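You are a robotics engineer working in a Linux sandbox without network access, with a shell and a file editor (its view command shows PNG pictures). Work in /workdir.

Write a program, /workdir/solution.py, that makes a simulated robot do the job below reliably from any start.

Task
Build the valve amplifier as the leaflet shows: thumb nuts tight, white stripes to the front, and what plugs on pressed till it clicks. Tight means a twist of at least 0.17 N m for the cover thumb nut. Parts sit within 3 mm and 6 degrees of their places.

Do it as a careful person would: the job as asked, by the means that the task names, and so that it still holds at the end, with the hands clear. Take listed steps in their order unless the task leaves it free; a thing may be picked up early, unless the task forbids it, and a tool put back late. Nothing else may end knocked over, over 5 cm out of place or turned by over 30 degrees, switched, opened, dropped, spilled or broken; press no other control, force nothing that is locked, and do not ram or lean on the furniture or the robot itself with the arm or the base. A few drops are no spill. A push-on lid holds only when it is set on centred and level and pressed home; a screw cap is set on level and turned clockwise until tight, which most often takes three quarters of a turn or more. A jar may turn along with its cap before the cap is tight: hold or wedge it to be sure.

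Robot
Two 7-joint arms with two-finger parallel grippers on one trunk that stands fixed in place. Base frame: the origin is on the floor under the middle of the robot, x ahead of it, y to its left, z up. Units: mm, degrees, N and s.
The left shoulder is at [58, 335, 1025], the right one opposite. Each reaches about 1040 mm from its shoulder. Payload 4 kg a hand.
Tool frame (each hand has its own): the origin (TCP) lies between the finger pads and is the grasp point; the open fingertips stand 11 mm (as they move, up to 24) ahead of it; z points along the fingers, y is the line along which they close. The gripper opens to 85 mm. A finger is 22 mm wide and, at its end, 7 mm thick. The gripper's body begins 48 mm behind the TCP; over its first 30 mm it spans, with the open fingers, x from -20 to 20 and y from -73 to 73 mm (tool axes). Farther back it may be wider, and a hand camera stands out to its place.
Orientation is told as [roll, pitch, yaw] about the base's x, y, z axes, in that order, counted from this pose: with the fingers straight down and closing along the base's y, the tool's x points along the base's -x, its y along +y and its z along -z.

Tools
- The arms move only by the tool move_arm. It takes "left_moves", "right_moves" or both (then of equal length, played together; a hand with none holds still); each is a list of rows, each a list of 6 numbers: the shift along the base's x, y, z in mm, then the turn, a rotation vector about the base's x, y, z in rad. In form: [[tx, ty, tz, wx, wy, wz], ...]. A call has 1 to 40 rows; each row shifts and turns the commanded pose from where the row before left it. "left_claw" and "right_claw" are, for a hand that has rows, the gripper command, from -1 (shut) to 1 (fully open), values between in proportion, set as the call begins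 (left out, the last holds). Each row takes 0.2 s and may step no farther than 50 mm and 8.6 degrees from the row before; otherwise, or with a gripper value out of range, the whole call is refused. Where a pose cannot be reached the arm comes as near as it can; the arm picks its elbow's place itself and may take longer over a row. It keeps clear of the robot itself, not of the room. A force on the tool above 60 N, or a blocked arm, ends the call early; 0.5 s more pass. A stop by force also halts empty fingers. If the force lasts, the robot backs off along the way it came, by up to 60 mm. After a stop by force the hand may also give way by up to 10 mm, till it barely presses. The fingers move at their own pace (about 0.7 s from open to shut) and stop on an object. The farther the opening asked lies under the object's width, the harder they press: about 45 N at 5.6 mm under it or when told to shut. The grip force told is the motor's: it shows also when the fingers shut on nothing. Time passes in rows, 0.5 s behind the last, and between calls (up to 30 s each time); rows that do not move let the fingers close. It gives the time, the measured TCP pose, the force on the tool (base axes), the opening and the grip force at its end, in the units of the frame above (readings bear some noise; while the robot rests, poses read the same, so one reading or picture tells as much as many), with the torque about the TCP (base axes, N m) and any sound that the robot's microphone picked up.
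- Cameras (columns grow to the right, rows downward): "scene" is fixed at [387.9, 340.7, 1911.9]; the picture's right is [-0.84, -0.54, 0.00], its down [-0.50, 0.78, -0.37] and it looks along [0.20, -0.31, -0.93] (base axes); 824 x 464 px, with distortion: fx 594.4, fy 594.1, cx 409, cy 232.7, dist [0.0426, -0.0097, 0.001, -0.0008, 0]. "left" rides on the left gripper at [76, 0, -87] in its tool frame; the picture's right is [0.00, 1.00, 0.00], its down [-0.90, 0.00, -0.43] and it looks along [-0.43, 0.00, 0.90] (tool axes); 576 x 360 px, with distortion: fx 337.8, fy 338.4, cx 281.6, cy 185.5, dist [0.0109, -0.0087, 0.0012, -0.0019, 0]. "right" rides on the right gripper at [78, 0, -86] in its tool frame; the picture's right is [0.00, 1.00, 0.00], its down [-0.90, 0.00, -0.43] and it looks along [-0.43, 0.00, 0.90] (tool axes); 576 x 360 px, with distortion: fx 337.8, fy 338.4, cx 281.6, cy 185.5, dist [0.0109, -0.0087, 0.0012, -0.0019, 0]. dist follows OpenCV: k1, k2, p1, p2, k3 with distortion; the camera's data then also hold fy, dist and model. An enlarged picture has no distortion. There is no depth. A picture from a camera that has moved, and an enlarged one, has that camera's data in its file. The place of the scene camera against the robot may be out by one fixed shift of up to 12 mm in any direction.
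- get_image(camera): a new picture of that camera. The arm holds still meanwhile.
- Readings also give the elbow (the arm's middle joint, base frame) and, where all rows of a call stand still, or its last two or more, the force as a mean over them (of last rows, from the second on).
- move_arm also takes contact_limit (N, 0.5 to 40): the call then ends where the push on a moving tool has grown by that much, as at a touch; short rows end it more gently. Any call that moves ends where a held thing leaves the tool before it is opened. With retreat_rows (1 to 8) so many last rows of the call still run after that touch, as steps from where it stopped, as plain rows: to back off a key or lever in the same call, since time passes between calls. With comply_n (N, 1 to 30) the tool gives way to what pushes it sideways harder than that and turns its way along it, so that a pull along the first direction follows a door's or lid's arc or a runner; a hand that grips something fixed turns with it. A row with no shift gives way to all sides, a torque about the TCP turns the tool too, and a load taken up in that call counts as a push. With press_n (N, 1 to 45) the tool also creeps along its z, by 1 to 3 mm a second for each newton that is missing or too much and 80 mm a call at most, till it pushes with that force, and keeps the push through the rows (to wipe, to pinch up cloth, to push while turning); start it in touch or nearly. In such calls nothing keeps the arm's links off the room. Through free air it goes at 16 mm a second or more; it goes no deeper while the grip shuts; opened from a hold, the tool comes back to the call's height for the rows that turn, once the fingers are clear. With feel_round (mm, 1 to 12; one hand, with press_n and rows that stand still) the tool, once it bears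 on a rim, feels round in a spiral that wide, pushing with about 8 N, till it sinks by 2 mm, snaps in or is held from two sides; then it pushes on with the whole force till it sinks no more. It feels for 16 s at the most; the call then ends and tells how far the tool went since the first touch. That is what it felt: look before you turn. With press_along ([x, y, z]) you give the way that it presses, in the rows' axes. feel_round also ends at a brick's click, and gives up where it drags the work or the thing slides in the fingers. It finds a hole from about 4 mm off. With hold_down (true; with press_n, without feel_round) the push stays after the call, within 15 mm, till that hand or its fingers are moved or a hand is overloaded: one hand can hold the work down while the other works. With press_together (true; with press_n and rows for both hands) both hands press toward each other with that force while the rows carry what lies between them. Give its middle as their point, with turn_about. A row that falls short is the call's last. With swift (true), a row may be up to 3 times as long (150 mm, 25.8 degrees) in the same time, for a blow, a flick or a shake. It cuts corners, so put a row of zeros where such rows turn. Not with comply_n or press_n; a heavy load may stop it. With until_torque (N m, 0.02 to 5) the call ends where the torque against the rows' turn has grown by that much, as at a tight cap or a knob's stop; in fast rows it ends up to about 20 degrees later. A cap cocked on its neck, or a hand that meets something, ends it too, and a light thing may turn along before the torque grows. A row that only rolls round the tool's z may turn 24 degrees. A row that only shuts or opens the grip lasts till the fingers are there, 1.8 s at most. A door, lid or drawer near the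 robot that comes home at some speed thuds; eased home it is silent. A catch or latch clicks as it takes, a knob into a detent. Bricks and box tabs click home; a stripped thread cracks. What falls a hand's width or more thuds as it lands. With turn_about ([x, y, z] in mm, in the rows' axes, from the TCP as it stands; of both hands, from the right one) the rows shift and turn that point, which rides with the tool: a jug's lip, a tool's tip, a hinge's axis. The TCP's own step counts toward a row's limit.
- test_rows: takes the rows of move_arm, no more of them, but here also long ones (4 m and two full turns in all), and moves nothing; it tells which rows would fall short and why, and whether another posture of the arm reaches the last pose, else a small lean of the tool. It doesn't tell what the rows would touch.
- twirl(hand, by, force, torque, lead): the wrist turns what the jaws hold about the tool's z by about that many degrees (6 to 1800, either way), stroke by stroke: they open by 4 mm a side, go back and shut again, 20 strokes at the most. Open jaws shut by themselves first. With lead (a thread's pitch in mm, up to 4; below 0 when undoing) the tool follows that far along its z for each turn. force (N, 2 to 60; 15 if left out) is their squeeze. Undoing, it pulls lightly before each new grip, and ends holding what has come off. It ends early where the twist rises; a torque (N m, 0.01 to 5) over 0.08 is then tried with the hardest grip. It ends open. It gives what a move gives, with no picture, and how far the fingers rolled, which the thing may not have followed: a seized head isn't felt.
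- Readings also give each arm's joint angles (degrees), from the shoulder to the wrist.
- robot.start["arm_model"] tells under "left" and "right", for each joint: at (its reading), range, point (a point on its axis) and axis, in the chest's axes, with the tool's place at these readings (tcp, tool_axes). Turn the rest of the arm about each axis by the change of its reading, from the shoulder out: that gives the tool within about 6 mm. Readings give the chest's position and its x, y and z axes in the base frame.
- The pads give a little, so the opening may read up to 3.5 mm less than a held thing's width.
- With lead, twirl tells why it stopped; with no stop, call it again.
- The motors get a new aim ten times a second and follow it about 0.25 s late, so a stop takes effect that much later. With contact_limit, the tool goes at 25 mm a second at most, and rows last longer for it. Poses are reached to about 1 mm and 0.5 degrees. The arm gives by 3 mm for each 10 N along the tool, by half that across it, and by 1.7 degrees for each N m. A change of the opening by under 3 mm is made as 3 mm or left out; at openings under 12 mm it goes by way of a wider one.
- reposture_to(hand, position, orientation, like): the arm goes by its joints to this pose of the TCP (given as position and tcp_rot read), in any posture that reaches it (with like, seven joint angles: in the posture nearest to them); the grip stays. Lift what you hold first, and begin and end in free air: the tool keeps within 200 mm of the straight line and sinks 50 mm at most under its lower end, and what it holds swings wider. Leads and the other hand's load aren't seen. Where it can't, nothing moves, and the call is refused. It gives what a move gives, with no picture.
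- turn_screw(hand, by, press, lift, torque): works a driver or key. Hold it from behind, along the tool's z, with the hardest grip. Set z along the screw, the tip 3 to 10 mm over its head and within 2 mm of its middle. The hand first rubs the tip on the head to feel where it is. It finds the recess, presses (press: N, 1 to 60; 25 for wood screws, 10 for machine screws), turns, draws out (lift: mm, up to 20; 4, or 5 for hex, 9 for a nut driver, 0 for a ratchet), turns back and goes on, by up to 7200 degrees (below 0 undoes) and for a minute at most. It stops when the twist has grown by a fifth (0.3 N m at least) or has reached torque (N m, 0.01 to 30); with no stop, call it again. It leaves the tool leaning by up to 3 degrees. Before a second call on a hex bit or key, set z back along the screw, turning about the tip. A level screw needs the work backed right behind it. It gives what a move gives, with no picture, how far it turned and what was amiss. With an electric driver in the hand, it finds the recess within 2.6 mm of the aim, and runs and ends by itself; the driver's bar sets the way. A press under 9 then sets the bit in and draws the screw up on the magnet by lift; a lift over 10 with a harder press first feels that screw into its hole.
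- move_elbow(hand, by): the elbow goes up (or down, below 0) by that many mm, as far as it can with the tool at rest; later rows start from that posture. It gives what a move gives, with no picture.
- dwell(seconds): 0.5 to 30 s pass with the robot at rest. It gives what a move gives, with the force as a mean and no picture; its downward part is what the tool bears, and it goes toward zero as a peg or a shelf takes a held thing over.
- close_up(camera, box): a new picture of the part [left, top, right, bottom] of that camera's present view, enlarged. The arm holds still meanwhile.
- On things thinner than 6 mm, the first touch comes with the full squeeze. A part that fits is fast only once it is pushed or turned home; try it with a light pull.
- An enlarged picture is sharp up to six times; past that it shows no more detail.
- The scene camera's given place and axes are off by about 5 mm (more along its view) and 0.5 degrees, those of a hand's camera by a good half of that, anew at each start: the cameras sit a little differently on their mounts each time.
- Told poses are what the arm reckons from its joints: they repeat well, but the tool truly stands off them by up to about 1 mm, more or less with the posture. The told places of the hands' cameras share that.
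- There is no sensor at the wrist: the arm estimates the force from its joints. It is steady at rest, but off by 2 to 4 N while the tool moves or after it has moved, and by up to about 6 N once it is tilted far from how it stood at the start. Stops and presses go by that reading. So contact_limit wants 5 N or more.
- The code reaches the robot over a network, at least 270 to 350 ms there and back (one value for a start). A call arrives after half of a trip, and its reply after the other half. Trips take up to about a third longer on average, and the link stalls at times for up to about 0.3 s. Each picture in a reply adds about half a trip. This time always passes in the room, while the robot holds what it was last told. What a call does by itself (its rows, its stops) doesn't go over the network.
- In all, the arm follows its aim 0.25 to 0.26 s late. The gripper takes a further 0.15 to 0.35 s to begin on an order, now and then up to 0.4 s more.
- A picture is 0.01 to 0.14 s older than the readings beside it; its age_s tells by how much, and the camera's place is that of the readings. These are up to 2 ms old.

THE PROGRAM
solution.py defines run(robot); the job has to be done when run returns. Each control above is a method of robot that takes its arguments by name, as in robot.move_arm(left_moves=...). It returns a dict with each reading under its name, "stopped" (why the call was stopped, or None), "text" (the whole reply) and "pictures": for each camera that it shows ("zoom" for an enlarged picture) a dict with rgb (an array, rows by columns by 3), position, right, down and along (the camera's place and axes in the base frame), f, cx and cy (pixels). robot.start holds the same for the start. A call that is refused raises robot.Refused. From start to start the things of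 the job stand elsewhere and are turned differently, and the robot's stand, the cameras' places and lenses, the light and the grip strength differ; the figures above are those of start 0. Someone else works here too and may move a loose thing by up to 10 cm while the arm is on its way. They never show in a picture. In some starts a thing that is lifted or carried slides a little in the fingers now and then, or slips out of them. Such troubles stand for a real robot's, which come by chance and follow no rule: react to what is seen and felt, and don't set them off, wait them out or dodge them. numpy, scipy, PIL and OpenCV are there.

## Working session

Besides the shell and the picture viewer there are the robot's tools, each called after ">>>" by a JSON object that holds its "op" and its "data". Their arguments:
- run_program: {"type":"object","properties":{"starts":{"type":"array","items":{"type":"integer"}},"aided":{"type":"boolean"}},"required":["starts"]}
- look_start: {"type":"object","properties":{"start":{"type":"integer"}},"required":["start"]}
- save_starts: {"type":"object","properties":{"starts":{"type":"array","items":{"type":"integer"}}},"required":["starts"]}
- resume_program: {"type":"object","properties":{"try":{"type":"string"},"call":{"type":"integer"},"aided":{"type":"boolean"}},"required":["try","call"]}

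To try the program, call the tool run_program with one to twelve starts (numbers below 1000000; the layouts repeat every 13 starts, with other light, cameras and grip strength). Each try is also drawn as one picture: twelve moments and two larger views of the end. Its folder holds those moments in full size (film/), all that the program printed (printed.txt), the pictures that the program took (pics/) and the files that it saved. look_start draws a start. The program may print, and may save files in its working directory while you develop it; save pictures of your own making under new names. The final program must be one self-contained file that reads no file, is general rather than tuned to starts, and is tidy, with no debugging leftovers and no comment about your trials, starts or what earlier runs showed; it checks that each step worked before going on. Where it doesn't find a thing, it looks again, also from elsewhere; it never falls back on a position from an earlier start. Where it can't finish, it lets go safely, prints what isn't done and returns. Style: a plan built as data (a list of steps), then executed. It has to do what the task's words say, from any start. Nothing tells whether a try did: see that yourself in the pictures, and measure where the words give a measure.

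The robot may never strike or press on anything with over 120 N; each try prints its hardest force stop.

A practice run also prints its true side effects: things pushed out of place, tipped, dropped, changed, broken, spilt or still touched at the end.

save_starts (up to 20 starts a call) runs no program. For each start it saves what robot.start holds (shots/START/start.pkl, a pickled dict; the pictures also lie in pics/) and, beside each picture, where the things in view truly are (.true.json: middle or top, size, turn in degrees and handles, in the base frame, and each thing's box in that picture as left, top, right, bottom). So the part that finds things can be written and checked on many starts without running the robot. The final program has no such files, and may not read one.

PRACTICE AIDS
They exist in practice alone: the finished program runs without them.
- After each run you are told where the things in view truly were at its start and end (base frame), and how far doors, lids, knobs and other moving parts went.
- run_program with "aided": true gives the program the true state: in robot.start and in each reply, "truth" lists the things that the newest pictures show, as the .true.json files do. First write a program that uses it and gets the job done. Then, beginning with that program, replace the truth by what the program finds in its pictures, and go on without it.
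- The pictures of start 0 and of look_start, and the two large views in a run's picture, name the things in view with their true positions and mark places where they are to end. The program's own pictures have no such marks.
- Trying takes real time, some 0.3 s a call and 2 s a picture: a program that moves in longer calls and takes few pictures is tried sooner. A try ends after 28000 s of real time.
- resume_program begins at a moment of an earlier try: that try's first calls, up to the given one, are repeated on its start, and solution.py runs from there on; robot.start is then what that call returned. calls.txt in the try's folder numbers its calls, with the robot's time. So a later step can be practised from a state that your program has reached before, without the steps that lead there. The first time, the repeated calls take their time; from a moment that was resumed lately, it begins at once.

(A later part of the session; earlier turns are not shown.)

```bash
cd /workdir && cat cfg.txt && ls src src_039 && diff -rq src src_039; diff src/90_dev.py src_035/90_dev.py | head -50; wc -l src/*.py; cat final.sh
```

```text
dict(tries=12,limit=7500)
src:
10_geom.py
20_shape.py
30_parts.py
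40_view.py
50_arm.py
52_room.py
53_find.py
54_look.py
55_hand.py
57_plan.py
60_work.py
62_job.py
90_dev.py

src_039:
10_geom.py
20_shape.py
30_parts.py
40_view.py
50_arm.py
52_room.py
53_find.py
54_look.py
55_hand.py
57_plan.py
60_work.py
62_job.py
90_dev.py
    99 src/10_geom.py
   244 src/20_shape.py
   160 src/30_parts.py
   193 src/40_view.py
   104 src/50_arm.py
    71 src/52_room.py
   441 src/53_find.py
   193 src/54_look.py
   255 src/55_hand.py
   348 src/57_plan.py
   214 src/60_work.py
   448 src/62_job.py
    64 src/90_dev.py
  2834 total
#!/bin/bash
# the final program: without the dev file and the dev lines
cd /workdir; cat $(ls src/*.py | grep -v 90_dev) | grep -v '#DEV$' > solution.py; python3 -m py_compile solution.py && wc -l solution.py
```

```bash
cd /workdir && cat src/62_job.py
```

```text
# ---------------------------------------------------------------------------
# The job
# ---------------------------------------------------------------------------

TIGHT = 0.25  # N m: the twist that a thumb nut has to stand stroke after stroke, with a reserve over what is asked


class Job(Workplace):
    def choose(self, kind, seat):
        """The next move toward getting a thing of this kind onto the seat."""
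        best = NO_MOVE
        things = sorted(self.loose(kind), key=lambda thing: (distance(thing.pose, seat.pose) > 25, not thing.upright,
                                                            not thing.read, distance(thing.pose, seat.pose)))
        things = things[:1] if things and distance(things[0].pose, seat.pose) <= 25 else things
        for thing in things:
            best = min(best, self.planner.next_move(thing, seat), key=lambda move: move.cost)
            if best.cost < 16:
                return best
        if best.cost == np.inf or best.margin < 3:
            for thing in things if best is NO_MOVE else [best.thing]:
                clearing = self.planner.clearing_move(thing)
                if clearing.cost < np.inf:
                    return clearing
        for thing in things if best.cost == np.inf else ():
            best = min(best, self.planner.rescue(thing), key=lambda move: move.cost)
        if best.cost == np.inf:
            for thing in things:
                self.nudge(thing)
                self.miss(thing)
            raise Trouble(f"no {kind.name} can be gripped" if things else f"no {kind.name} was found")
        return best

    def nudge(self, thing):
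        """Draws a thing that can't be gripped toward where it can."""
        self.study(thing)
        if thing not in self.scene.things or not (plan := self.planner.nudge(thing)):
            return
        hand, tool, way = plan
        log('nudge', hand.name, thing.middle, round(lean(thing.pose)), 180 - round(lean(tool)), way)  #DEV
        self.hover(hand, tool, 0)
        hand.creep(raised(tool, 8))
        if hand.move(raised(tool, -10), step=2, contact_limit=7)["stopped"]:
            hand.push(9)
            hand.move(shift(way) @ hand.aim, step=4, press_n=9, press_along=[0, 0, -1])
            thing.pose = shift(way) @ thing.pose
        hand.rise(50)

    def room(self, thing, tool, width):
        return margins(tool[None], np.array([width]), self.terrain(thing))[0]

    def approach(self, kind, seat):
        """Plans a move and brings the hand over its thing, till a look from there bears the plan out."""
        studied = None
        for _ in range(7):
            if not self.loose(kind):
                self.hunt(kind)
            move = self.choose(kind, seat)
            thing, hand, before = move.thing, move.hand, move.thing.pose
            informed = thing.read or move.place is not seat
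            log('plan', thing.kind.name, thing.middle, round(lean(thing.pose)), hand.name, round(move.cost, 1), 'margin', move.margin, 'w', move.width, 'tilts', 180 - round(lean(thing.pose @ move.grasp)), 180 - round(lean(move.goal @ move.grasp)), 'to', move.goal[:3, 3], round(lean(move.goal)), move.place is seat)  #DEV
            if not thing.read and (move.place is seat if thing.kind.plug else thing.lying and lean(move.goal) < 45):
                self.study(studied := thing)
                continue
            self.hover(hand, thing.pose @ move.grasp, opening_for(move.width, move.margin), then=move.goal @ move.grasp)
            view = hand.picture(around(thing.middle, thing.shape.radius + 35))
            seen = shows_well(view, thing, self.scene.bodies(thing), 0.45)
            if seen and thing not in review(self.scene, [view], thing):
                hand.mishaps.append(hand.aim)
                self.miss(thing)
                continue
            if seen and thing.kind.shape is KNOB and thing.upright:
                seen = read_stripe(view, thing, self.scene.bodies(thing))
            if not seen and thing is not studied:
                self.study(studied := thing)
            elif informed and angle_between(before, thing.pose) < 8:
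                if self.room(thing, thing.pose @ move.grasp, move.width) >= min(move.margin, 5):
                    return move
        raise Trouble(f"the {kind.name} could not be made out")

    def touch_down(self, hand, thing):
        """Lowers fingertips that are just over the ground till they touch it, to get all the hold that a small thing gives."""
        def clearance():
            points = apply(hand.aim, gripper_points(round(hand.width)))
            return np.min(points[:, 2] - self.scene.floor(points))

        log('clearance', round(clearance(), 1))  #DEV
        if clearance() < 4.5:
            hand.move(raised(hand.aim, -14), step=2, contact_limit=7)
            hand.aim = hand.pose
            log('touched', round(clearance(), 1))  #DEV
            thing.pose = raised(thing.pose, np.clip(clearance(), -3, 0))

    def close_on(self, hand, thing, grasp, width):
        """Comes down around a thing and grips it. Gives it as a load."""
        tool = thing.pose @ grasp
        hand.move(raised(tool, hand.aim[2, 3] - tool[2, 3]))
        if not hand.creep(tool):
            raise Trouble(f"the fingers met something on the way down to a {thing.kind.name}")
        view = hand.picture(around(thing.middle, thing.shape.radius + 8))
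        shape, others = self.scene.ensemble(thing)
        fit = fit_edges([view], Body(shape, thing.pose), belief((1.5, 1.5, 0.7), (1, 1, 2)), others, (2.5, 1.5, 0.8), 1.5)
        share, likeness = sighting(view, thing, self.scene.bodies(thing))
        log('at grasp', round(fit.support, 2), fit.count, round(likeness, 1), motion(thing.pose, fit.pose, thing.middle) * [1, 1, 1, 57, 57, 57], 'hand off', apply(inverse(fit.pose @ grasp), hand.aim[:3, 3]))  #DEV
        if share > 0.3 and fit.support < (0.3 if likeness > -0.5 else 0.6):
            raise Trouble(f"the {thing.kind.name} is no longer between the fingers")
        thing.pose = fit.pose if fit.support > 0.45 else thing.pose
        if distance(hand.aim, thing.pose @ grasp) > 1.3:
            hand.creep(pose(hand.aim[:3, :3], (thing.pose @ grasp)[:3, 3]))
        if thing.lying and not thing.kind.plug:
            self.touch_down(hand, thing)
        hand.grip(0)
        load = Load(hand, thing, squared(thing.kind, inverse(thing.pose) @ hand.aim), width)
        if not load.gripped:
            raise Trouble(f"the fingers did not close on the {thing.kind.name}")
        return load

    def pick(self, move):
        """Grips the thing of a move and lifts it."""
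        thing, hand = move.thing, move.hand
        load = self.close_on(hand, thing, move.grasp, move.width)
        start = hand.aim
        for height, options in ((22, {}), (44, {"comply_n": 4})):  # what has clicked on takes a straight pull
            if hand.move(raised(start, height), step=11, **options)["stopped"]:
                break
            if hand.pose[2, 3] > start[2, 3] + 12:
                self.scene.things.remove(thing)
                self.load = load
                return
        else:
            hand.move(start, step=11, contact_limit=30)
        thing.pulls += load.gripped
        raise Trouble(f"the {thing.kind.name} did not come up")

    def line_up(self, place, goal):
        """Looks at the held thing and its place, and moves it to just over it. Gives how far it was off."""
        load, hand, thing = self.load, self.load.hand, self.load.thing
        thing.pose = hand.aim @ inverse(load.grasp)
        view = hand.picture(np.vstack([around(thing.middle, thing.shape.radius), around(goal[:3, 3], 62)]))
        thing.pose = hand.aim @ inverse(load.grasp)
        load.confirm()
        if place.holder is self.scene.chassis:
            self.confirm_chassis(view, thing)
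        elif place.holder:
            fit = self.scene.fit(place.holder, [view], extra=[thing])
            log('holder', round(fit.support, 2), fit.count, fit.pose[:3, 3] - place.holder.pose[:3, 3])  #DEV
            if fit.support > 0.45 and fit.count > 10:
                place.holder.pose = pose(place.holder.pose[:3, :3], fit.pose[:3, 3])
        backdrop = [body for body in self.scene.bodies() if body is not self.scene.table]  # foreign things lie on that
        fit = fit_held([view, *self.witness(place)], thing, backdrop)
        share, likeness = sighting(view, Body(thing.shape, fit.pose), backdrop)
        if fit.support < 0.3 and likeness < 1 and share > 0.1:
            raise Trouble(f"the {thing.kind.name} is not between the fingers as it was")
        thing.pose = fit.pose
        if thing.kind.shape is KNOB and thing.upright:
            read_stripe(view, thing, self.scene.bodies())
        load.grasp, goal = inverse(thing.pose) @ hand.aim, place.now(goal)
        tool, height = goal @ load.grasp, place.entry + 4
        off = max(np.linalg.norm(apply(goal, z * Z)[:2] - apply(thing.pose, z * Z)[:2]) for z in (thing.shape.low[2], 20))
        log('line up', thing.pose[:3, 3] - goal[:3, 3], round(angle_between(thing.pose, goal), 1), round(off, 2))  #DEV
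        if not self.room(thing, raised(tool, place.home + 1), load.width):
            raise Trouble(f"the {thing.kind.name} sits badly between the fingers")
        level = raised(tool, max(hand.aim[2, 3] - tool[2, 3], height))
        if not hand.creep(level, raised(tool, height)):
            raise Trouble(f"the {thing.kind.name} met something on its way")
        return off

    def height(self, goal):
        """How high the held thing is over its goal."""
        return self.load.hand.pose[2, 3] - (goal @ self.load.grasp)[2, 3]

    def lower(self, place, goal):
        """Lowers the held thing till it touches, and tells whether it went into its place."""
        for _ in range(2):
            self.load.hand.move(raised(goal @ self.load.grasp, place.home - 4), step=2 + place.entry // 20, contact_limit=7)
            self.load.confirm()
            log('lowered', round(self.height(goal), 1))  #DEV
            if self.height(goal) < place.gate:
                return True
        return not place.holder

    def feel(self, place, goal):
        """Feels round for the place, on whose rim the held thing stands. Gives the goal where it sank, or None."""
        hand = self.load.hand
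        hand.push(9, feel_round=4)
        self.load.confirm()
        log('felt', round(self.height(goal), 1), (hand.pose - goal @ self.load.grasp)[:2, 3])  #DEV
        found = shift(*(hand.pose - goal @ self.load.grasp)[:2, 3], 0) @ goal
        return found if self.height(goal) < place.entry - 3 and self.lower(place, found) else None

    def trued(self, place):
        """Whether the held thing, let in but not yet pressed, has its stripe to the front. It may have turned on its way.

        Unless its camera shows that a plug has, the hand lets go, looks at it from the front and grips it again."""
        load, hand, thing = self.load, self.load.hand, self.load.thing
        if self.link.clicked or not thing.kind.striped:
            return True
        thing.pose, others = hand.pose @ inverse(load.grasp), self.scene.bodies()
        view = hand.picture(around(thing.middle, thing.shape.radius + 8))
        if not thing.kind.plug:
            read_stripe(view, thing, others)
            load.grasp = inverse(thing.pose) @ hand.aim
            log('trued knob', round(place.twist(thing.pose), 1))  #DEV
            return abs(place.twist(thing.pose)) < 3
        fit = fit_edges([view], thing, belief((2, 2, 0.3), 1, view.pose[:3, :3]), others, (1.5, 1, 0.6), 1.0)
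        T, _ = side_stripe(view, thing.kind.shape, fit.pose, others)
        log('trued', T is not None and round(place.twist(T), 1))  #DEV
        if T is not None and abs(place.twist(T)) < 2:
            return True
        tool, opening = hand.aim, self.let_go(thing.pose)
        straight = self.check(hand, thing, place, 3)
        self.hover(hand, tool, opening)
        load.grasp = self.close_on(hand, thing, inverse(thing.pose) @ tool, load.width).grasp
        self.scene.things.remove(thing)
        self.load = load
        return straight

    def press(self):
        """Presses the held thing home, harder and harder, and tells whether it clicked."""
        hand = self.load.hand
        for force in (28, 37, 45):
            if not self.link.clicked:
                self.load.confirm()
                hand.push(force, comply_n=3)  # the arm's own side push would roll the thing between the pads
        if not self.link.clicked and hand.reading("force")[2] > 30:
            hand.move(raised(hand.aim, -7), step=2)
        return self.link.clicked

    def put(self, place, planned):
        """Carries the held thing to its place, lets it in, and presses it home if it is to click. Gives its pose."""
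        load, hand = self.load, self.load.hand
        tool = place.now(planned) @ load.grasp
        self.go(hand, raised(tool, max(place.entry + 15, self.terrain().headroom([tool], load.points)[0])))
        for _ in range(3):
            for look in range(3 if place.holder else 1):
                if self.line_up(place, planned) < 0.9 and look:
                    break
            self.link.clicked = False
            reached = goal = place.now(planned)
            if not self.lower(place, goal):
                reached = self.feel(place, goal) if -6.5 < self.height(goal) - place.entry < 4 else None
            if reached is not None and (not place.clicks or self.trued(place) and self.press()):
                return reached
            hand.ease_off()
            if not hand.rise(max(place.entry + 8 - self.height(goal), 12)):
                return goal  # only its place can hold it down
        raise Trouble(f"the {load.thing.kind.name} did not go into its place")

    def let_go(self, goal):
        """Opens the fingers and draws the hand up. The thing stays at the goal. Gives the opening."""
        hand, thing, width = self.load.hand, self.load.thing, self.load.width
        hand.ease_off()
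        opening = opening_for(width, max(self.room(thing, hand.pose, width), 2))
        hand.grip(opening)
        self.load, thing.pose = None, goal
        self.scene.things.append(thing)
        hand.rise(max(25, self.terrain().headroom([hand.aim], gripper_points(opening))[0]))
        return opening

    def check(self, hand, thing, place, slack=4.5):
        """Whether a thing sits in its place, turned by less than the slack. Only two looks that agree deny it."""
        twists = []
        for bearing in (None, 0, 35, -35):
            if bearing is not None:
                front = direction(heading(-self.scene.chassis.pose[:3, 1]) + bearing, 32)
                if not (hand := self.look_from(apply(thing.pose, 20 * Z), front, 260)):
                    continue
            view, others = hand.picture(around(thing.middle, thing.shape.radius + 35)), self.scene.bodies(thing)
            self.confirm_chassis(view)
            fit = fit_edges([view], thing, belief(1.5, (1.5, 1.5, 3)), others, (2.5, 1.5, 0.8), 1.5)
            level = twist(np.r_[0, 0, 0, swing(fit.pose[:3, 2], Z)], apply(fit.pose, thing.shape.middle)) @ fit.pose
            T = find_stripe(view, thing.kind.shape, level, others) if thing.kind.striped else level
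            off = np.linalg.norm((level - place.now(place.pose))[:2, 3])
            log('check', thing.kind.name, T is not None, round(fit.support, 2), fit.count, (level - place.now(place.pose))[:3, 3], round(lean(fit.pose), 1), T is not None and round(wrap(place.twist(T), thing.kind.period), 1))  #DEV
            sits = fit.support > 0.35 and off < 3 and lean(fit.pose) < 5
            if T is not None and fit.support > 0.35:
                newest = wrap(place.twist(T), thing.kind.period) * (thing.kind.period > 15)
                twists = [earlier for earlier in twists if abs(earlier - newest) < 4] + [newest]
                thing.pose = thing.pose @ turn(Z, thing.kind.striped * (np.mean(twists) - place.twist(thing.pose)))
                sits = sits and abs(np.mean(twists)) < slack + len(twists) - 1
                if sits or len(twists) > 1:
                    return sits
        return sits and thing.kind.plug and not twists  # a plug's key has let it in only the right way round

    def mount(self, kind, seat):
        """Makes the next move toward having a thing of this kind on the seat. Tells whether it now sits there."""
        place = Place(self.scene.chassis.pose @ seat, self.scene.chassis, kind.entry, kind.gate, kind.home, kind.clicks)
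        for thing in self.loose(kind):
            if thing.pulls > 1 and distance(thing.pose, place.pose) < 8:
                print(f"not done well: a {kind.name} may sit askew, and does not come off again")
                thing.mounted = True
                return True
        if not (thing := self.scene.seated(seat)):
            move = self.approach(kind, place)
            self.pick(move)
            thing, goal = move.thing, self.put(move.place, move.goal)
            self.let_go(raised(goal, 0 if self.link.clicked else move.place.home))
            thing.mounted = move.place is place and self.link.clicked == kind.clicks
            thing.detours += move.place is not place
        thing.mounted = thing.mounted and self.check(self.hand_near(thing), thing, place)
        thing.stripe_seen = thing.stripe_seen and (thing.mounted or not thing.kind.plug)
        return thing.mounted

    def hand_near(self, thing):
        """A hand whose camera is at a thing."""
        hand = min(self.hands, key=lambda hand: distance(hand.pose, thing.pose))
        return hand if hand.sees(thing.middle, 350) else self.look_from(thing.middle, direction(180, 15), 260) or hand

    def tighten(self, kind, seat):
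        """Turns the thumb nut on this seat clockwise, stroke by stroke. Tells whether it is tight."""
        if not (nut := self.scene.seated(seat)):
            self.mount(kind, seat)
            return False
        hand, hold, first, sweep = self.planner.strokes(nut, self.scene.chassis.pose @ seat)
        log('strokes', hand.name, 180 - round(lean(hold)), first, sweep)  #DEV

        def tool(yaw, height):
            return shift(apply(self.scene.chassis.pose @ seat, height * Z)) @ turn(Z, yaw) @ hold

        def arc(start, end, height, pace=22):
            return [tool(yaw, height) for yaw in np.linspace(start, end, int(abs(end - start) / pace) + 2)[1:]]

        yaw, twists, stops = first - sweep / 2, [0], []
        self.use(hand)
        self.go(hand, tool(yaw, 40), HALF_OPEN)
        view = hand.picture(around(nut.middle, 70))
        self.confirm_chassis(view)
        if sighting(view, nut, self.scene.bodies(nut))[1] < 0:
            nut.mounted = False
            raise Trouble("a thumb nut is not on its stud")
        hand.move(tool(yaw, 40))
        hand.creep(tool(yaw, 1.5))
        for _ in range(32):
            hand.follow(arc(yaw, first, 1.5), swift=True)
            if hand.off(tool(first, 1.5), 3.5):
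                raise Trouble("the hand did not get round a thumb nut")
            hand.grip(0)
            if hand.width < 18:
                raise Trouble("the fingers did not close on a thumb nut")
            gently = any(stops[-2:]) or max(twists[-2:]) > TIGHT  # a brisk stroke would slip off a tight nut
            yaw = first - (min(sweep - 5, 45) if gently else sweep - 5)
            stopped = hand.follow(arc(first, yaw, 0.5, 4 if gently else 22), swift=not gently,
                                  until_torque=0.65 if gently else 0.55)["stopped"]
            if stopped:
                yaw = yaw - 5 + (heading(hand.pose[:3, 1]) - heading(tool(yaw, 0)[:3, 1]) + 20) % 360 - 20
                hand.follow([tool(yaw, 0.5)] * 3)
            held = hand.reading("wrist_torque")[2]  # the joints' friction is in this, and stays when the fingers open
            hand.grip(HALF_OPEN)
            twists.append(held - hand.reading("wrist_torque")[2])
            stops.append(stopped or "")
            log('stroke', round(first - yaw), held, round(twists[-1], 2))  #DEV
            proofs = 2 if "torque" in "".join(stops[-3:]) else 5  # the estimate wavers, so alone it counts for less
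            if min(twists[-proofs:]) > TIGHT:
                nut.pose = self.scene.chassis.pose @ seat
                return hand.rise(40)
        raise Trouble("a thumb nut did not get tight")

    def recover(self):
        """After a trouble: frees the hands, sets down what one still holds, and looks for what got lost."""
        load = self.load
        self.link.call("dwell", seconds=1.5)
        for hand in self.hands:
            hand.aim = hand.pose
            hand.mishaps.append(hand.aim)
            hand.ease_off()
            if hand.reading("grasp_force") > 8 and not (load and load.hand is hand):
                hand.grip(max(hand.width + 14, HALF_OPEN))
        if not load:
            return
        hand, thing = load.hand, load.thing
        load.troubles += 1
        thing.stripe_seen = False
        if load.gripped and not hand.rise(20):
            return self.let_go(hand.pose @ inverse(load.grasp))
        if load.gripped and load.troubles < 3 and (way := self.planner.way_down(hand, thing, load.grasp, load.width)):
            return self.let_go(self.put(*way))
        thing.pose = hand.pose @ inverse(load.grasp)
        if hand.width > 2.5:
            spots = self.planner.roomy_spots(thing, self.terrain()) if load.troubles < 6 else []
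            poses = [shift(spot + 60 * Z - thing.middle) @ hand.pose for spot in spots]
            if poses := [T for T in poses if hand.arm.postures([T])[1].max() > 12]:
                over = poses[load.troubles // 4 % len(poses)]
                self.go(hand, raised(over, self.terrain().headroom([over], load.points)[0]))
            hand.move(raised(hand.aim, -200), step=5, contact_limit=7)
            thing.pose = hand.pose @ inverse(load.grasp)
        hand.grip(min(max(hand.width, load.width) + 12, 85))
        self.load = None
        hand.rise(60)
        self.hunt(thing.kind, np.r_[thing.middle[:2], self.scene.floor(thing.middle[None]) + 10])

    def attempt(self, action, *arguments):
        """What the action gives, or None after a trouble."""
        try:
            if self.troubled:
                self.recover()
            self.troubled = False
            return action(self, *arguments)
        except (Trouble, ValueError) as trouble:
            log(traceback.format_exc() if isinstance(trouble, ValueError) else '')  #DEV
            print(f"  {trouble}")
            self.troubled = True

    def carry_out(self, step):
        """Tries a step till it is done, and tells whether it is."""
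        for hand in self.hands:
            hand.mishaps.clear()
        return any(self.attempt(step.action, *step.arguments) for _ in range(step.tries))

    def withdraw(self):
        """Takes both hands clear of the work."""
        for hand in sorted(self.hands, key=lambda hand: hand.parked):
            self.park(hand)
        return True


@dataclass
class Step:
    name: str
    action: object  # a method of the job that tells whether the step is done
    arguments: tuple = ()
    tries: int = 20


def make_plan():
    """The steps of the leaflet, in its order."""
    plan = [Step("find the chassis and the parts", Job.survey, tries=3)]
    for kind in KINDS.values():
        for number, seat in enumerate(kind.seats, 1):
            plan.append(Step(f"put on {kind.name} {number}", Job.mount, (kind, seat)))
            if kind.shape is NUT:
                plan.append(Step(f"tighten {kind.name} {number}", Job.tighten, (kind, seat), tries=6))
    return plan


def run(robot):
    job, plan = Job(robot), make_plan()
    plan = begin(job, plan)  #DEV
    for number, step in enumerate(plan):
        if not job.carry_out(step):
            print("FAILED", step.name); DEV['failed'] = DEV.get('failed', 0) + 1  #DEV
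            if DEV['failed'] < 2: continue  #DEV
            print("not done:", ", ".join(left.name for left in plan[number:]))
            break
        print("done:", step.name)
        checkpoint(job, plan[number + 1:])  #DEV
    if not job.carry_out(Step("take the hands clear", Job.withdraw, tries=8)):
        print("not done: take the hands clear")
```

```bash
cd /workdir && cat src/55_hand.py; cat src/90_dev.py
```

```text
# ---------------------------------------------------------------------------
# One hand: its readings, its moves and its camera
# ---------------------------------------------------------------------------

LOADED_CHANGE_COST = 25.0  # of a change of posture with something in the hand


class Trouble(Exception):
    """A step did not go as it should; it may be tried again."""


class Link:
    """The robot, with its newest readings, and whether something was heard to click home and not come off since."""

    def __init__(self, robot):
        self.robot, self.readings, self.clicked = robot, dict(robot.start), False

    def call(self, name, **arguments):
        try:
            reply = getattr(self.robot, name)(**arguments)
        except self.robot.Refused as refusal:
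            raise Trouble(f"{name} was refused: {refusal}") from refusal
        self.readings.update(reply)
        heard = " ".join(line for line in reply["text"].splitlines() if line.startswith("heard"))
        for sound in re.findall("snap|click|pop", heard):
            self.clicked = sound != "pop"
        note(self, name, arguments, reply)  #DEV
        return reply


class Hand:
    SIGHT = unit([0, -0.19, 1])  # in the camera's frame: the middle of what it sees above the fingers

    def __init__(self, link, name):
        self.link, self.name = link, name
        start = link.robot.start
        self.side = 1 if name == "left" else -1
        self.arm = Kinematics(start["arm_model"][name], pose(np.transpose(start["chest axes"]), start["chest position"]))
        self.lens = View(link.call("get_image", camera=name)["pictures"][name])
        self.told_mount = self.mount = inverse(self.pose) @ self.lens.told  # the camera in the tool frame
        self.balance = np.ones(3, np.float32)
        self.aim, self.parked = self.pose, False
        self.mishaps = []  # the poses at which it has run into trouble in this step

    def reading(self, what):
        return np.array(self.link.readings[f"{self.name}_{what}"], float)

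    @property
    def pose(self):
        R = Rotation.from_euler("xyz", self.reading("tcp_rot"), degrees=True).as_matrix()
        return pose(R @ FINGERS_DOWN, self.reading("position"))

    @property
    def width(self):
        return float(self.reading("width"))

    @property
    def joints(self):
        return self.reading("joint angles")

    def follow(self, path, width=None, **options):
        """Moves through these poses, one a row; the fingers set out for the width as it begins."""
        if width is not None:
            options[f"{self.name}_claw"] = float(np.clip(width / 42.5 - 1, -1, 1))
        for first in range(0, len(path), 40):
            poses = [self.aim, *path[first:first + 40]]
            rows = [np.r_[B[:3, 3] - A[:3, 3], rotvec(B[:3, :3] @ A[:3, :3].T)].tolist()
                    for A, B in zip(poses, poses[1:])]
            reply = self.link.call("move_arm", **{f"{self.name}_moves": rows}, **options)
            moved(self, poses, reply, options)  #DEV
            self.aim = self.pose if reply["stopped"] or {"press_n", "comply_n"} & set(options) else poses[-1]
            if reply["stopped"]:
                break
        return reply

    def move(self, *goals, step=45.0, **options):
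        """Moves in straight lines through the goals."""
        path = [T for A, B in zip((self.aim, *goals), goals) for T in blend(A, B, step=step)]
        return self.follow(path, **options)

    def creep(self, *goals):
        """Moves gently, and tells whether it got through. The force reading wavers, so a touch must come twice."""
        touched = all(self.move(*way, step=10, contact_limit=9)["stopped"] for way in (goals, goals[-1:]))
        return not self.off(goals[-1], 3.5 if touched else 6)

    def grip(self, width):
        return self.follow([self.aim], width=width)

    def push(self, force, **options):
        """Presses down with this force, which stays on; below zero, it pulls.

        Under a load the arm gives outward too, so it is aimed a little inward unless it is to feel its way."""
        inward = unit((self.arm.shoulder - self.aim[:3, 3]) * [1, 1, 0]) * (0 if "feel_round" in options else 0.15)
        along = np.sign(force) * unit(inward - Z)
        return self.follow([self.aim] * 3, press_n=abs(force), press_along=along.tolist(), **options)

    def ease_off(self):
        """Takes off most of the push that the hand has on something below it."""
        if self.reading("force")[2] > 11:
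            self.push(6)

    def rise(self, height):
        """Goes straight up, and tells whether it got there. A push that was still on leaves it short at first."""
        goal = raised(self.aim, height)
        for _ in range(2):
            stopped = self.move(goal, step=20)["stopped"]
            if stopped or not self.off(goal, 4):
                return not stopped
            self.aim = self.pose
        return False

    def off(self, goal, slack):
        return distance(self.pose, goal) > slack or angle_between(self.pose, goal) > 0.6 * slack

    def route(self, goal, terrain, load):
        """The rows to the goal, rolling whichever way the wrist can, with their ease and the last posture."""
        routes = []
        for long_way in (False, True):
            path = terrain.arch(self.aim, goal, load, long_way)
            joints, ease = self.arm.follow(self.joints, path)
            routes.append((path, ease, joints))
            if ease > 5:
                break
        return max(routes, key=lambda route: route[1])

    def dread(self, poses):
        """A cost for each of these poses that is like one at which something has gone wrong."""
        return sum(6 * ((np.linalg.norm(poses[:, :2, 3] - T[:2, 3], axis=1) < 30)
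                        & (np.einsum("kij,ij->k", poses[:, :3, :3], T[:3, :3]) > 2.75)) for T in self.mishaps)

    def passage(self, joints, start, goal):
        """A cost for the way to a goal in one posture, for long rolls and joint stops; and the joints over the goal."""
        over = raised(goal, 70)
        for long_way in (False, True):
            reached, ease = self.arm.follow(joints, [*blend(start, over, long_way, 70, 15), goal, over])
            if ease > 5:
                return 1.5 * long_way + max(15 - ease, 0) / 3, reached
        return np.inf, None

    def fresh_postures(self, goal, then=None):
        """Some postures at a goal, the best first, each with a cost for taking it and for going on to a second goal."""
        options = []
        for postures, eases in zip(*(found[:, 0] for found in self.arm.postures([goal]))):
            for joints, ease in ((postures[k], eases[k]) for k in eases.argsort()[[-1, -4]] if eases[k] > 1):
                onward = 0 if then is None else min(self.passage(joints, goal, then)[0], LOADED_CHANGE_COST)
                options.append((3 + 2 * (joints[5] * self.joints[5] < 0) + max(25 - ease, 0) / 4 + onward, joints))
        return sorted(options, key=lambda option: option[0])

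    def strain(self, goal, then=None):
        """A cost for the way to a goal and on to a second, with the changes of posture that it takes."""
        cost, joints = self.passage(self.joints, self.aim, goal)
        if then is not None and cost < np.inf:
            cost += min(self.passage(joints, raised(goal, 70), then)[0], LOADED_CHANGE_COST)
        fresh = self.fresh_postures(raised(goal, 70), then) if cost > 8 else []
        return min(cost, fresh[0][0] if fresh else 2 * LOADED_CHANGE_COST)

    def stranded(self, joints, goal, then):
        """Whether the arm could not go on from a goal in this posture, but could in another."""
        return (then is not None and self.passage(joints, goal, then)[0] == np.inf
                and any(cost < LOADED_CHANGE_COST for cost, _ in self.fresh_postures(goal, then)))

    def travel(self, goal, terrain, load, width=None, then=None):
        """Goes through free air, by way of a change of posture if the goal asks for one, or a goal after it."""
        for slack, further in ((3.5, then), (7, None)):
            path, ease, joints = self.route(goal, terrain, load)
            if ease < 1 or self.stranded(joints, goal, then):
                self.change_posture(goal, terrain, load, then)
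                path = terrain.arch(self.aim, goal, load)
            stopped = self.follow(path, width)["stopped"]
            if stopped:
                raise Trouble(f"the {self.name} hand did not get through: {stopped}")
            if not self.off(goal, slack) and not self.stranded(self.joints, goal, further):
                return
            self.aim = self.pose
        raise Trouble(f"the {self.name} hand fell short")

    def change_posture(self, goal, terrain, load, then):
        """Draws back, and takes the best posture for the goal that the arm finds a way to."""
        if not self.fresh_postures(goal):
            raise Trouble(f"a pose is out of the {self.name} hand's reach")
        before, after = (pose(T[:3, :3], np.array([x, 380 * self.side, z]) + 230 * T[:3, 2])
                         for T, x, z in ((self.aim, 380, 1300), (goal, 470, 1330)))
        if self.aim[0, 3] > 520 or self.aim[2, 3] < 1000:
            self.follow(terrain.arch(self.aim, before, load))
        rotation = Rotation.from_matrix(after[:3, :3] @ FINGERS_DOWN).as_euler("xyz", degrees=True)
        likes = [np.clip(self.arm.follow(joints, terrain.arch(goal, after, load))[0], *self.arm.limits.T).tolist()
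                 for _, joints in self.fresh_postures(goal, then)]
        for like in [{"like": like} for like in 2 * likes] + [{}]:
            with contextlib.suppress(Trouble):
                self.link.call("reposture_to", hand=self.name, position=after[:3, 3].tolist(),
                               orientation=rotation.tolist(), **like)
                self.aim = self.pose
                return
        raise Trouble(f"the {self.name} arm found no way to another posture")

    def facing(self, T, target, span):
        """The tool's pose, turned like T, from which the camera sees the target at this distance."""
        return shift(target - apply(T @ self.mount, span * self.SIGHT)) @ T

    def vantages(self, target, span, towards):
        """The poses from which the camera sees the target from this direction."""
        down = pose(FINGERS_DOWN)
        T = twist(np.r_[0, 0, 0, swing((down @ self.mount)[:3, :3] @ self.SIGHT, -towards)], np.zeros(3)) @ down
        return np.array([self.facing(turn(towards, roll) @ T, target, span) for roll in range(0, 360, 30)])

    def sees(self, point, span):
        """Whether a point is in the camera's view, above the fingers and within this distance."""
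        x, y, z = apply(inverse(self.pose @ self.mount), point)
        return 0 < z < span and abs(x) < 0.7 * z and -0.45 * z < y < 0.35 * z

    def close_up(self, box):
        view = View(self.link.call("close_up", camera=self.name, box=box)["pictures"]["zoom"])
        view.rgb, view.tool, view.width = view.rgb * self.balance, self.pose, self.width
        self.locate(view)
        keep(self, view)  #DEV
        return view

    def locate(self, view):
        """Places a view and the hand in it. The camera's told pose is steadier than the tool's."""
        tool = view.told @ inverse(self.told_mount)
        view.pose = tool @ self.mount
        view.hands = [Body(gripper(round(np.clip(view.width + 2, 0, 85))), tool)]

    def picture(self, points):
        """An enlarged picture that holds these points. Later moves start from where it shows the hand to be."""
        self.lens.pose = self.pose @ self.mount
        pixels, size = self.lens.project(points), self.lens.size
        half = size / 2 * np.clip((np.ptp(pixels, axis=0) / size).max(), 1 / 6, 1)
        middle = np.clip((pixels.min(0) + pixels.max(0)) / 2, half, size - half)
        view = self.close_up(np.round(np.r_[middle - half, middle + half]).astype(int).tolist())
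        self.aim = view.hands[0].pose
        return view

    def panorama(self):
        """Two pictures that hold all that the camera sees above the fingers."""
        width, height = self.lens.size.tolist()
        return [self.close_up([int(left * width), 0, int((left + 0.69) * width), int(0.69 * height)]) for left in (0, 0.31)]

    def calibrate(self, views):
        """Finds the camera's true place against the fingers, which must be half open, and its colour balance."""
        mounts = np.array([self.told_mount] + [inverse(view.tool) @ view.told for view in views])
        self.told_mount = pose(Rotation.from_matrix(mounts[:, :3, :3]).mean().as_matrix(), mounts[:, :3, 3].mean(0))
        self.balance = colour_balance(views)
        pads = pad_edges(self.width)
        view = self.picture(apply(self.pose, [(11, y, z) for y in (-44, 44) for z in (-22, 32)]))
        view.pose, view.hands = self.told_mount, []
        T = slide_to_edges([view], Body(pads, np.eye(4)), lattice((8, 8, 11), 1.5, self.told_mount[:3, :3]))
        fit = fit_edges([view], Body(pads, T), belief(4, 0.001), reaches=(1.5, 1, 0.5, 0.5), spacing=1)
        log('fingers', self.name, round(fit.support, 2), fit.pose[:3, 3], self.balance)  #DEV
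        self.mount = inverse(fit.pose) @ self.told_mount if fit.support > 0.5 else self.told_mount
        for view in views:
            view.rgb = view.rgb * self.balance
            self.locate(view)


# DEV ONLY
import os, pickle, time, traceback
np.set_printoptions(precision=1, suppress=True, linewidth=400)
DEV = dict(job=None, calls=0, views=0, t=0.0, cpu=time.process_time(), file=None, only=None, t0=time.time(), limit=7000)
def log(*a):
    line = f"[{DEV['calls']} v{DEV['views']} {DEV['t']:.0f}s] " + ' '.join(str(x).replace('\n', '') for x in a)
    if DEV['job'] is None: return os.environ.get('V') and print(line)
    if DEV['file'] is None: DEV['file'] = open('log.txt', 'w')
    DEV['file'].write(line + '\n'); DEV['file'].flush()
def note(link, name, arguments, reply):
    DEV['calls'] += 1; DEV['t'] = reply.get('time', DEV['t'])
    if time.time() - DEV['t0'] > DEV['limit']: log('OUT OF TIME'); raise SystemExit
    if 'truth' in reply: DEV['truth'] = reply['truth']
    heard = [l for l in reply['text'].splitlines() if l.startswith('heard')]
    if reply.get('stopped') or heard or name == 'reposture_to' or 'press_n' in arguments:
        n = 'left' if 'left_moves' in arguments or arguments.get('hand') == 'left' else 'right'
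        extra = [l for l in reply['text'].splitlines() if not l.startswith(('left', 'right', 'time', 'chest', 'truth', 'heard', 'stop'))]
        log('  call', name, {k: v for k, v in arguments.items() if 'moves' not in k and k not in ('like', 'position', 'orientation')}, str(reply.get('stopped'))[:110], heard, reply.get(n + '_force'), reply.get(n + '_width'), str(extra)[:200])
def moved(h, poses, reply, options):
    extra = [l for l in reply['text'].splitlines() if not l.startswith(('left_', 'right_', 'time', 'chest', 'truth', 'heard', 'stop', 'left joints', 'right joints'))]
    log('    mv', h.name[0], len(poses) - 1, {k[-5:]: round(v, 2) if isinstance(v, float) else v for k, v in options.items()}, 'at', h.pose[:3, 3], 'err', h.pose[:3, 3] - poses[-1][:3, 3], round(angle_between(h.pose, poses[-1]), 1),
        'F', h.reading('force'), 'Mz', h.reading('wrist_torque')[2], 'w', h.width, 'q', h.joints.round().astype(int), str(extra)[:200] if extra else '')
def freeze(job):
    S = job.scene
    tup = lambda t: (t.kind.name, t.pose, t.mounted, t.read)
    return dict(widths=[h.width for h in job.hands], hands=[(h.told_mount, h.mount, h.balance, h.aim, h.parked) for h in job.hands], chassis=S and S.chassis.pose, things=S and [tup(t) for t in S.things],
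                load=job.load and (tup(job.load.thing), job.load.grasp, job.load.width))
def keep(hand, view):
    DEV['views'] += 1
    job = DEV['job']
    if job is None: return
    os.makedirs('v', exist_ok=True)
    pickle.dump(dict(call=DEV['calls'], hand=hand.name, jpg=cv2.imencode('.webp', np.clip(view.rgb, 0, 255).astype('u1'), [cv2.IMWRITE_WEBP_QUALITY, 96])[1], told=view.told, pose=view.pose, f=view.f, centre=view.centre,
                     tool=view.hands[0].pose, width=view.width, truth=DEV.get('truth'), **freeze(job)), open(f"v/{DEV['views']}.pkl", 'wb'))
def checkpoint(job, plan):
    log('== done; next:', plan[0].name if plan else None, 'cpu', round(time.process_time() - DEV['cpu']), 'real', round(time.time() - DEV['t0']))
    S = job.scene
    if not os.path.exists('scene.pkl'):
        pickle.dump(({k: v for k, v in S.__dict__.items() if isinstance(v, np.ndarray)}, S.mat.shape.boxes, S.mat.pose, S.table.shape.boxes, S.table.pose), open('scene.pkl', 'wb'))
    pickle.dump(dict(left=len(plan), **freeze(job)), open(f"cp{DEV['calls']}.pkl", 'wb'))
def thaw(folder, state):
    S = Scene.__new__(Scene); arrays, mb, mp, tb, tp = pickle.load(open(folder + '/scene.pkl', 'rb')); S.__dict__.update(arrays)
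    S.mat, S.table, S.chassis = Body(Shape(boxes=mb), mp), Body(Shape(boxes=tb), tp), Body(CHASSIS, state['chassis'])
    S.__dict__.setdefault('vacant', (S.off_mat < 190) & ~S.foreign & (S.leeway > 30))
    S.things = [Thing(KINDS[n].shape.plain, T, KINDS[n], m, read) for n, T, m, read in state['things']]
    return S
def begin(job, plan):
    DEV['job'] = job
    import builtins
    plain = builtins.print
    globals()['print'] = lambda *a: (log('PRINT', *a), plain(*a) if not str(a[0]).startswith('done') else None)
    cfg = CFG
    if cfg.get('resume') and job.link.robot.start['time'] > 1:
        folder, call = cfg['resume']; state = pickle.load(open(f'{folder}/cp{call}.pkl', 'rb'))
        job.scene = thaw(folder, state); job.planner = Planner(job.scene, job.hands); DEV['calls'] += call
        for h, x in zip(job.hands, state['hands']): h.told_mount, h.mount, h.balance, h.aim, h.parked = x
        plan = plan[len(plan) - state['left']:]
    if cfg.get('only'): plan = [s for s in plan if s.name.startswith('find') or any(k in s.name for k in cfg['only'])]
    DEV['limit'] = cfg.get('limit', 7000)
    for s in plan: s.tries = min(s.tries, cfg.get('tries', 99))
    if cfg.get('steps'): plan = plan[:cfg['steps']]
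    return plan
```

```bash
cd /workdir && cat src/60_work.py; ls runs | tail -15
```

```text
# ---------------------------------------------------------------------------
# The workplace: getting about in it, and keeping track of what is in it
# ---------------------------------------------------------------------------

# From where a hand surveys its half of the table: the point that it looks at (x, and y to its own side),
# the camera's distance, and the tool's yaw and tilt.
SURVEY_STANCES = [(665, 230, 500, 0, 17), (688, 230, 580, 180, -21)]
FURTHER_STANCES = [(680, 20, 450, 180, -30), (690, 500, 480, 180, -21), (830, 260, 480, 180, -35), (540, 300, 450, 180, -5)]
# From where a thing is studied: the bearing and the slant of the camera as seen from it.
SIDE_LOOKS = [(bearing, 35) for bearing in (180, 100, 260, 0, 50, 310, 140, 220, 75, 285, 25, 335)]
TOP_LOOKS = [(180, 20), (290, 20), (70, 20)]
UNKNOWN_TABLE = Terrain(np.full(MAP_SIZE, TABLE_HEIGHT + 150, np.float32))


@dataclass(eq=False)
class Load:
    """A thing in a hand."""
    hand: Hand
    thing: Thing
    grasp: np.ndarray
    width: int
    troubles: int = 0

    @property
    def points(self):
        return np.vstack([gripper_points(self.width), apply(inverse(self.grasp), self.thing.kind.shape.hull(6))])

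    @property
    def gripped(self):
        return abs(self.hand.width - self.width) < 5.5

    def confirm(self):
        if not self.gripped:
            raise Trouble(f"the {self.thing.kind.name} has slipped")


class Workplace:
    """The two hands and what they know of the table."""

    def __init__(self, robot):
        self.link = Link(robot)
        self.hands = [Hand(self.link, name) for name in ("left", "right")]
        self.scene = self.planner = self.load = None
        self.troubled = False

    def terrain(self, *but):
        """What stands on the table. A load is kept well over it, since it may slide down in the fingers."""
        slide = min(0.45 * self.load.thing.shape.high[2], 30) if self.load else 0
        return self.scene.terrain(*but, clearance=8 + slide) if self.scene else UNKNOWN_TABLE

    def go(self, hand, T, width=None, then=None):
        """Takes a hand through free air. An empty one opens to the width on its way, and gets ready for a further pose."""
        hand.parked = False
        hand.mishaps.append(T)  # unless it gets there
        if self.load and self.load.hand is hand:
            hand.travel(T, self.terrain(), self.load.points)
        else:
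            openings = sorted(int(np.clip(opening, 0, 85)) for opening in (hand.width, width or hand.width))
            hand.travel(T, self.terrain(), closing_points(*openings), width, then)
        hand.mishaps.pop()

    def park(self, hand):
        """Takes a hand out of the other's way, to where its camera watches that work from the side."""
        if not hand.parked:
            self.go(hand, tool_pose((390, 420 * hand.side, 1170), -50 * hand.side, 45))
            hand.parked = True

    def use(self, hand):
        for other in self.hands:
            if other is not hand:
                self.park(other)

    def hover(self, hand, tool, width, then=None):
        """Takes an empty hand, opened to the width, to just over a pose."""
        self.use(hand)
        self.go(hand, raised(tool, max(30, self.terrain().headroom([tool], gripper_points(width))[0])), width, then)

    def views_from(self, hand, stance):
        x, y, span, yaw, tilt = stance
        target = np.array([x, y * hand.side, TABLE_HEIGHT + MAT_THICKNESS])
        self.go(hand, hand.facing(tool_pose((0, 0, 0), yaw, tilt), target, span), HALF_OPEN)
        return hand.panorama()

    def look_from(self, target, towards, span):
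        """Takes the hand that gets there most easily to where it sees a point from one side, if need be from
        higher up and nearer. Gives that hand."""
        terrain, options = self.terrain(), []
        for lift, share in ((0, 1), (0.3, 0.85), (0.65, 0.75), (1, 0.7)):
            for hand in self.hands:
                poses = hand.vantages(target, share * span, unit(towards + lift * Z))
                poses = poses[(terrain.headroom(poses, gripper_points(60)) == 0) & (poses[:, 2, 2] < -0.4)]
                eases = hand.arm.postures(poses)[1].max((0, 2)) if len(poses) else ()
                options += [(angle_between(hand.aim, T) / 60 + 3 * hand.parked + 20 / ease, hand, T)
                            for T, ease in zip(poses, eases) if ease > 10]
            if options:
                options.sort(key=lambda option: option[0])
                _, hand, T = min(options[:5], key=lambda option: option[0] + option[1].strain(option[2]))
                self.use(hand)
                self.go(hand, T, 60)
                return hand
        return None

    def seek_chassis(self, groups):
        """The chassis, as each hand's group of views shows it. They grow by further views till they do."""
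        further = list(itertools.product(FURTHER_STANCES, zip(self.hands, groups)))
        while not (chassis := find_chassis([Evidence(view) for views in groups for view in views], TABLE_HEIGHT)):
            if not further:
                raise Trouble("the chassis was not found")
            stance, (hand, views) = further.pop(0)
            self.use(hand)
            views += self.views_from(hand, stance)
        return chassis

    def survey(self):
        """Calibrates the cameras, and finds the chassis, the mat and all that lies around."""
        groups = [[view for stance in SURVEY_STANCES for view in self.views_from(hand, stance)] for hand in self.hands]
        for hand, views in zip(self.hands, groups):
            hand.calibrate(views)
        chassis = self.seek_chassis(groups)
        views = groups[0] + groups[1]
        for _ in range(2):
            for hand, group, error in zip(self.hands, groups, camera_turns(groups, chassis)):
                hand.mount = hand.mount @ twist(np.r_[0, 0, 0, error], inverse(hand.mount)[:3, 3])
                for view in group:
                    hand.locate(view)
            chassis.pose = fit_chassis(views, chassis.pose)
        evidence = [Evidence(view) for view in views]
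        self.scene = Scene(evidence, chassis)
        self.scene.search(evidence)
        self.planner = Planner(self.scene, self.hands)
        log('survey', chassis.pose[:3, 3], heading(chassis.pose[:3, 0]), [(k.name, self.scene.lacking(k)) for k in KINDS.values() if self.scene.lacking(k)])  #DEV
        return True

    def confirm_chassis(self, view, *extra):
        """Refits the chassis in a view. If it isn't there, finds it anew, which ends what the hand was doing."""
        if not follow_chassis(view, self.scene, extra):
            busy_first = sorted(self.hands, key=lambda hand: hand.parked)
            views = {hand: self.views_from(hand, SURVEY_STANCES[1]) for hand in busy_first}
            self.scene.move_chassis(self.seek_chassis([views[hand] for hand in self.hands]).pose)
            raise Trouble("the chassis was not where it had been")

    def witness(self, place):
        """A view of the load over its place as the idle hand sees it, if it does, set right by what takes it there."""
        busy, thing = self.load.hand, self.load.thing
        idle = next(hand for hand in self.hands if hand is not busy)
        if not (place.holder and idle.parked and idle.sees(thing.middle, 1000)):
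            return []
        view = idle.picture(np.vstack([around(thing.middle, thing.shape.radius), around(place.pose[:3, 3], 45)]))
        view.hands.append(Body(gripper(round(busy.width + 2)), busy.aim))
        holder, others = self.scene.built() if place.holder is self.scene.chassis else (place.holder, self.scene.bodies(place.holder))
        T = slide_to_edges([view], holder, lattice((6, 6, 0), 1.5, view.pose[:3, :3]), [*others, thing])
        fit = fit_edges([view], Body(holder.shape, T), belief((3, 3, 0.1), 0.01, view.pose[:3, :3]), [*others, thing], (2, 1, 0.7))
        log('witness', round(fit.support, 2), fit.count, fit.pose[:3, 3] - holder.pose[:3, 3])  #DEV
        view.pose = holder.pose @ inverse(fit.pose) @ view.pose
        return [view] if fit.support > 0.4 and fit.count > 12 else []

    def loose(self, kind):
        return [thing for thing in self.scene.things if thing.kind is kind and not thing.mounted]

    def hunt(self, kind, near=None):
        """Looks from one side after another till all things of a kind are known again."""
        views = []
        for towards in [direction(180, 8), direction(90, 28), direction(270, 28)] if near is not None else ():
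            if hand := self.look_from(near, towards, 330):
                views.append(hand.picture(around(near, 130)))
                review(self.scene, views)
                if not self.scene.lacking(kind):
                    return
        hands = sorted(self.hands, key=lambda hand: hand.parked)
        for stance, hand in itertools.product(SURVEY_STANCES[::-1] + FURTHER_STANCES, hands):
            self.use(hand)
            views = views[-6:] + self.views_from(hand, stance)
            review(self.scene, views)
            if not self.scene.lacking(kind):
                return

    def study(self, thing):
        """Looks at a thing from one side after another till it is seen, with its stripe, or proves to be elsewhere."""
        blank, along = 0, heading(thing.pose[:3, 2])
        looks = SIDE_LOOKS if thing.kind.plug else TOP_LOOKS
        for bearing, slant in [(along, 40), (along + 180, 40), *TOP_LOOKS] if thing.lying else looks:
            if hand := self.look_from(thing.middle, direction(bearing, slant), 300):
                view = hand.picture(around(thing.middle, 60))
                if not shows_well(view, thing, self.scene.bodies(thing), 0.4):
                    continue
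                if thing not in review(self.scene, [view], thing):
                    return self.miss(thing)
                wanted = thing.kind.striped and (thing.upright or thing.lying and not thing.kind.plug)
                if not wanted or read_stripe(view, thing, self.scene.bodies(thing)):
                    return self.read_others(hand) if thing.kind.plug else None
                blank += 1
        if blank < 2 or thing.kind.plug or not thing.upright:
            raise Trouble(f"a {thing.kind.name} could not be seen well enough")
        thing.pose = thing.overturned  # a knob with no stripe on top stands on its head

    def read_others(self, hand):
        """Reads the stripes of the other standing plugs that the hand's camera sees from where it is."""
        for thing in self.scene.things:
            if thing.kind.plug and thing.upright and not thing.read and hand.sees(thing.pose[:3, 3], 400):
                view = hand.picture(around(thing.middle, 55))
                fit = self.scene.fit(thing, [view], 3)
                log('other', thing.kind.name, thing.middle, fit.pose[:3, 3] - thing.pose[:3, 3], round(fit.support, 2), fit.count)  #DEV
                if fit.support > 0.6 and fit.count > 50:
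                    thing.pose = fit.pose
                    read_stripe(view, thing, self.scene.bodies(thing))

    def miss(self, thing):
        """Gives up a thing that is not where it was, and looks for it around there."""
        if thing in self.scene.things:
            self.scene.things.remove(thing)
        if self.scene.lacking(thing.kind):
            self.hunt(thing.kind, thing.middle)
035_start207
035_start215
036_start196
036_start199
036_start205
037_start199
037_start205
038_start205
039_start208
039_start210
039_start214
039_start216
039_start217
039_start218
039_start220
```

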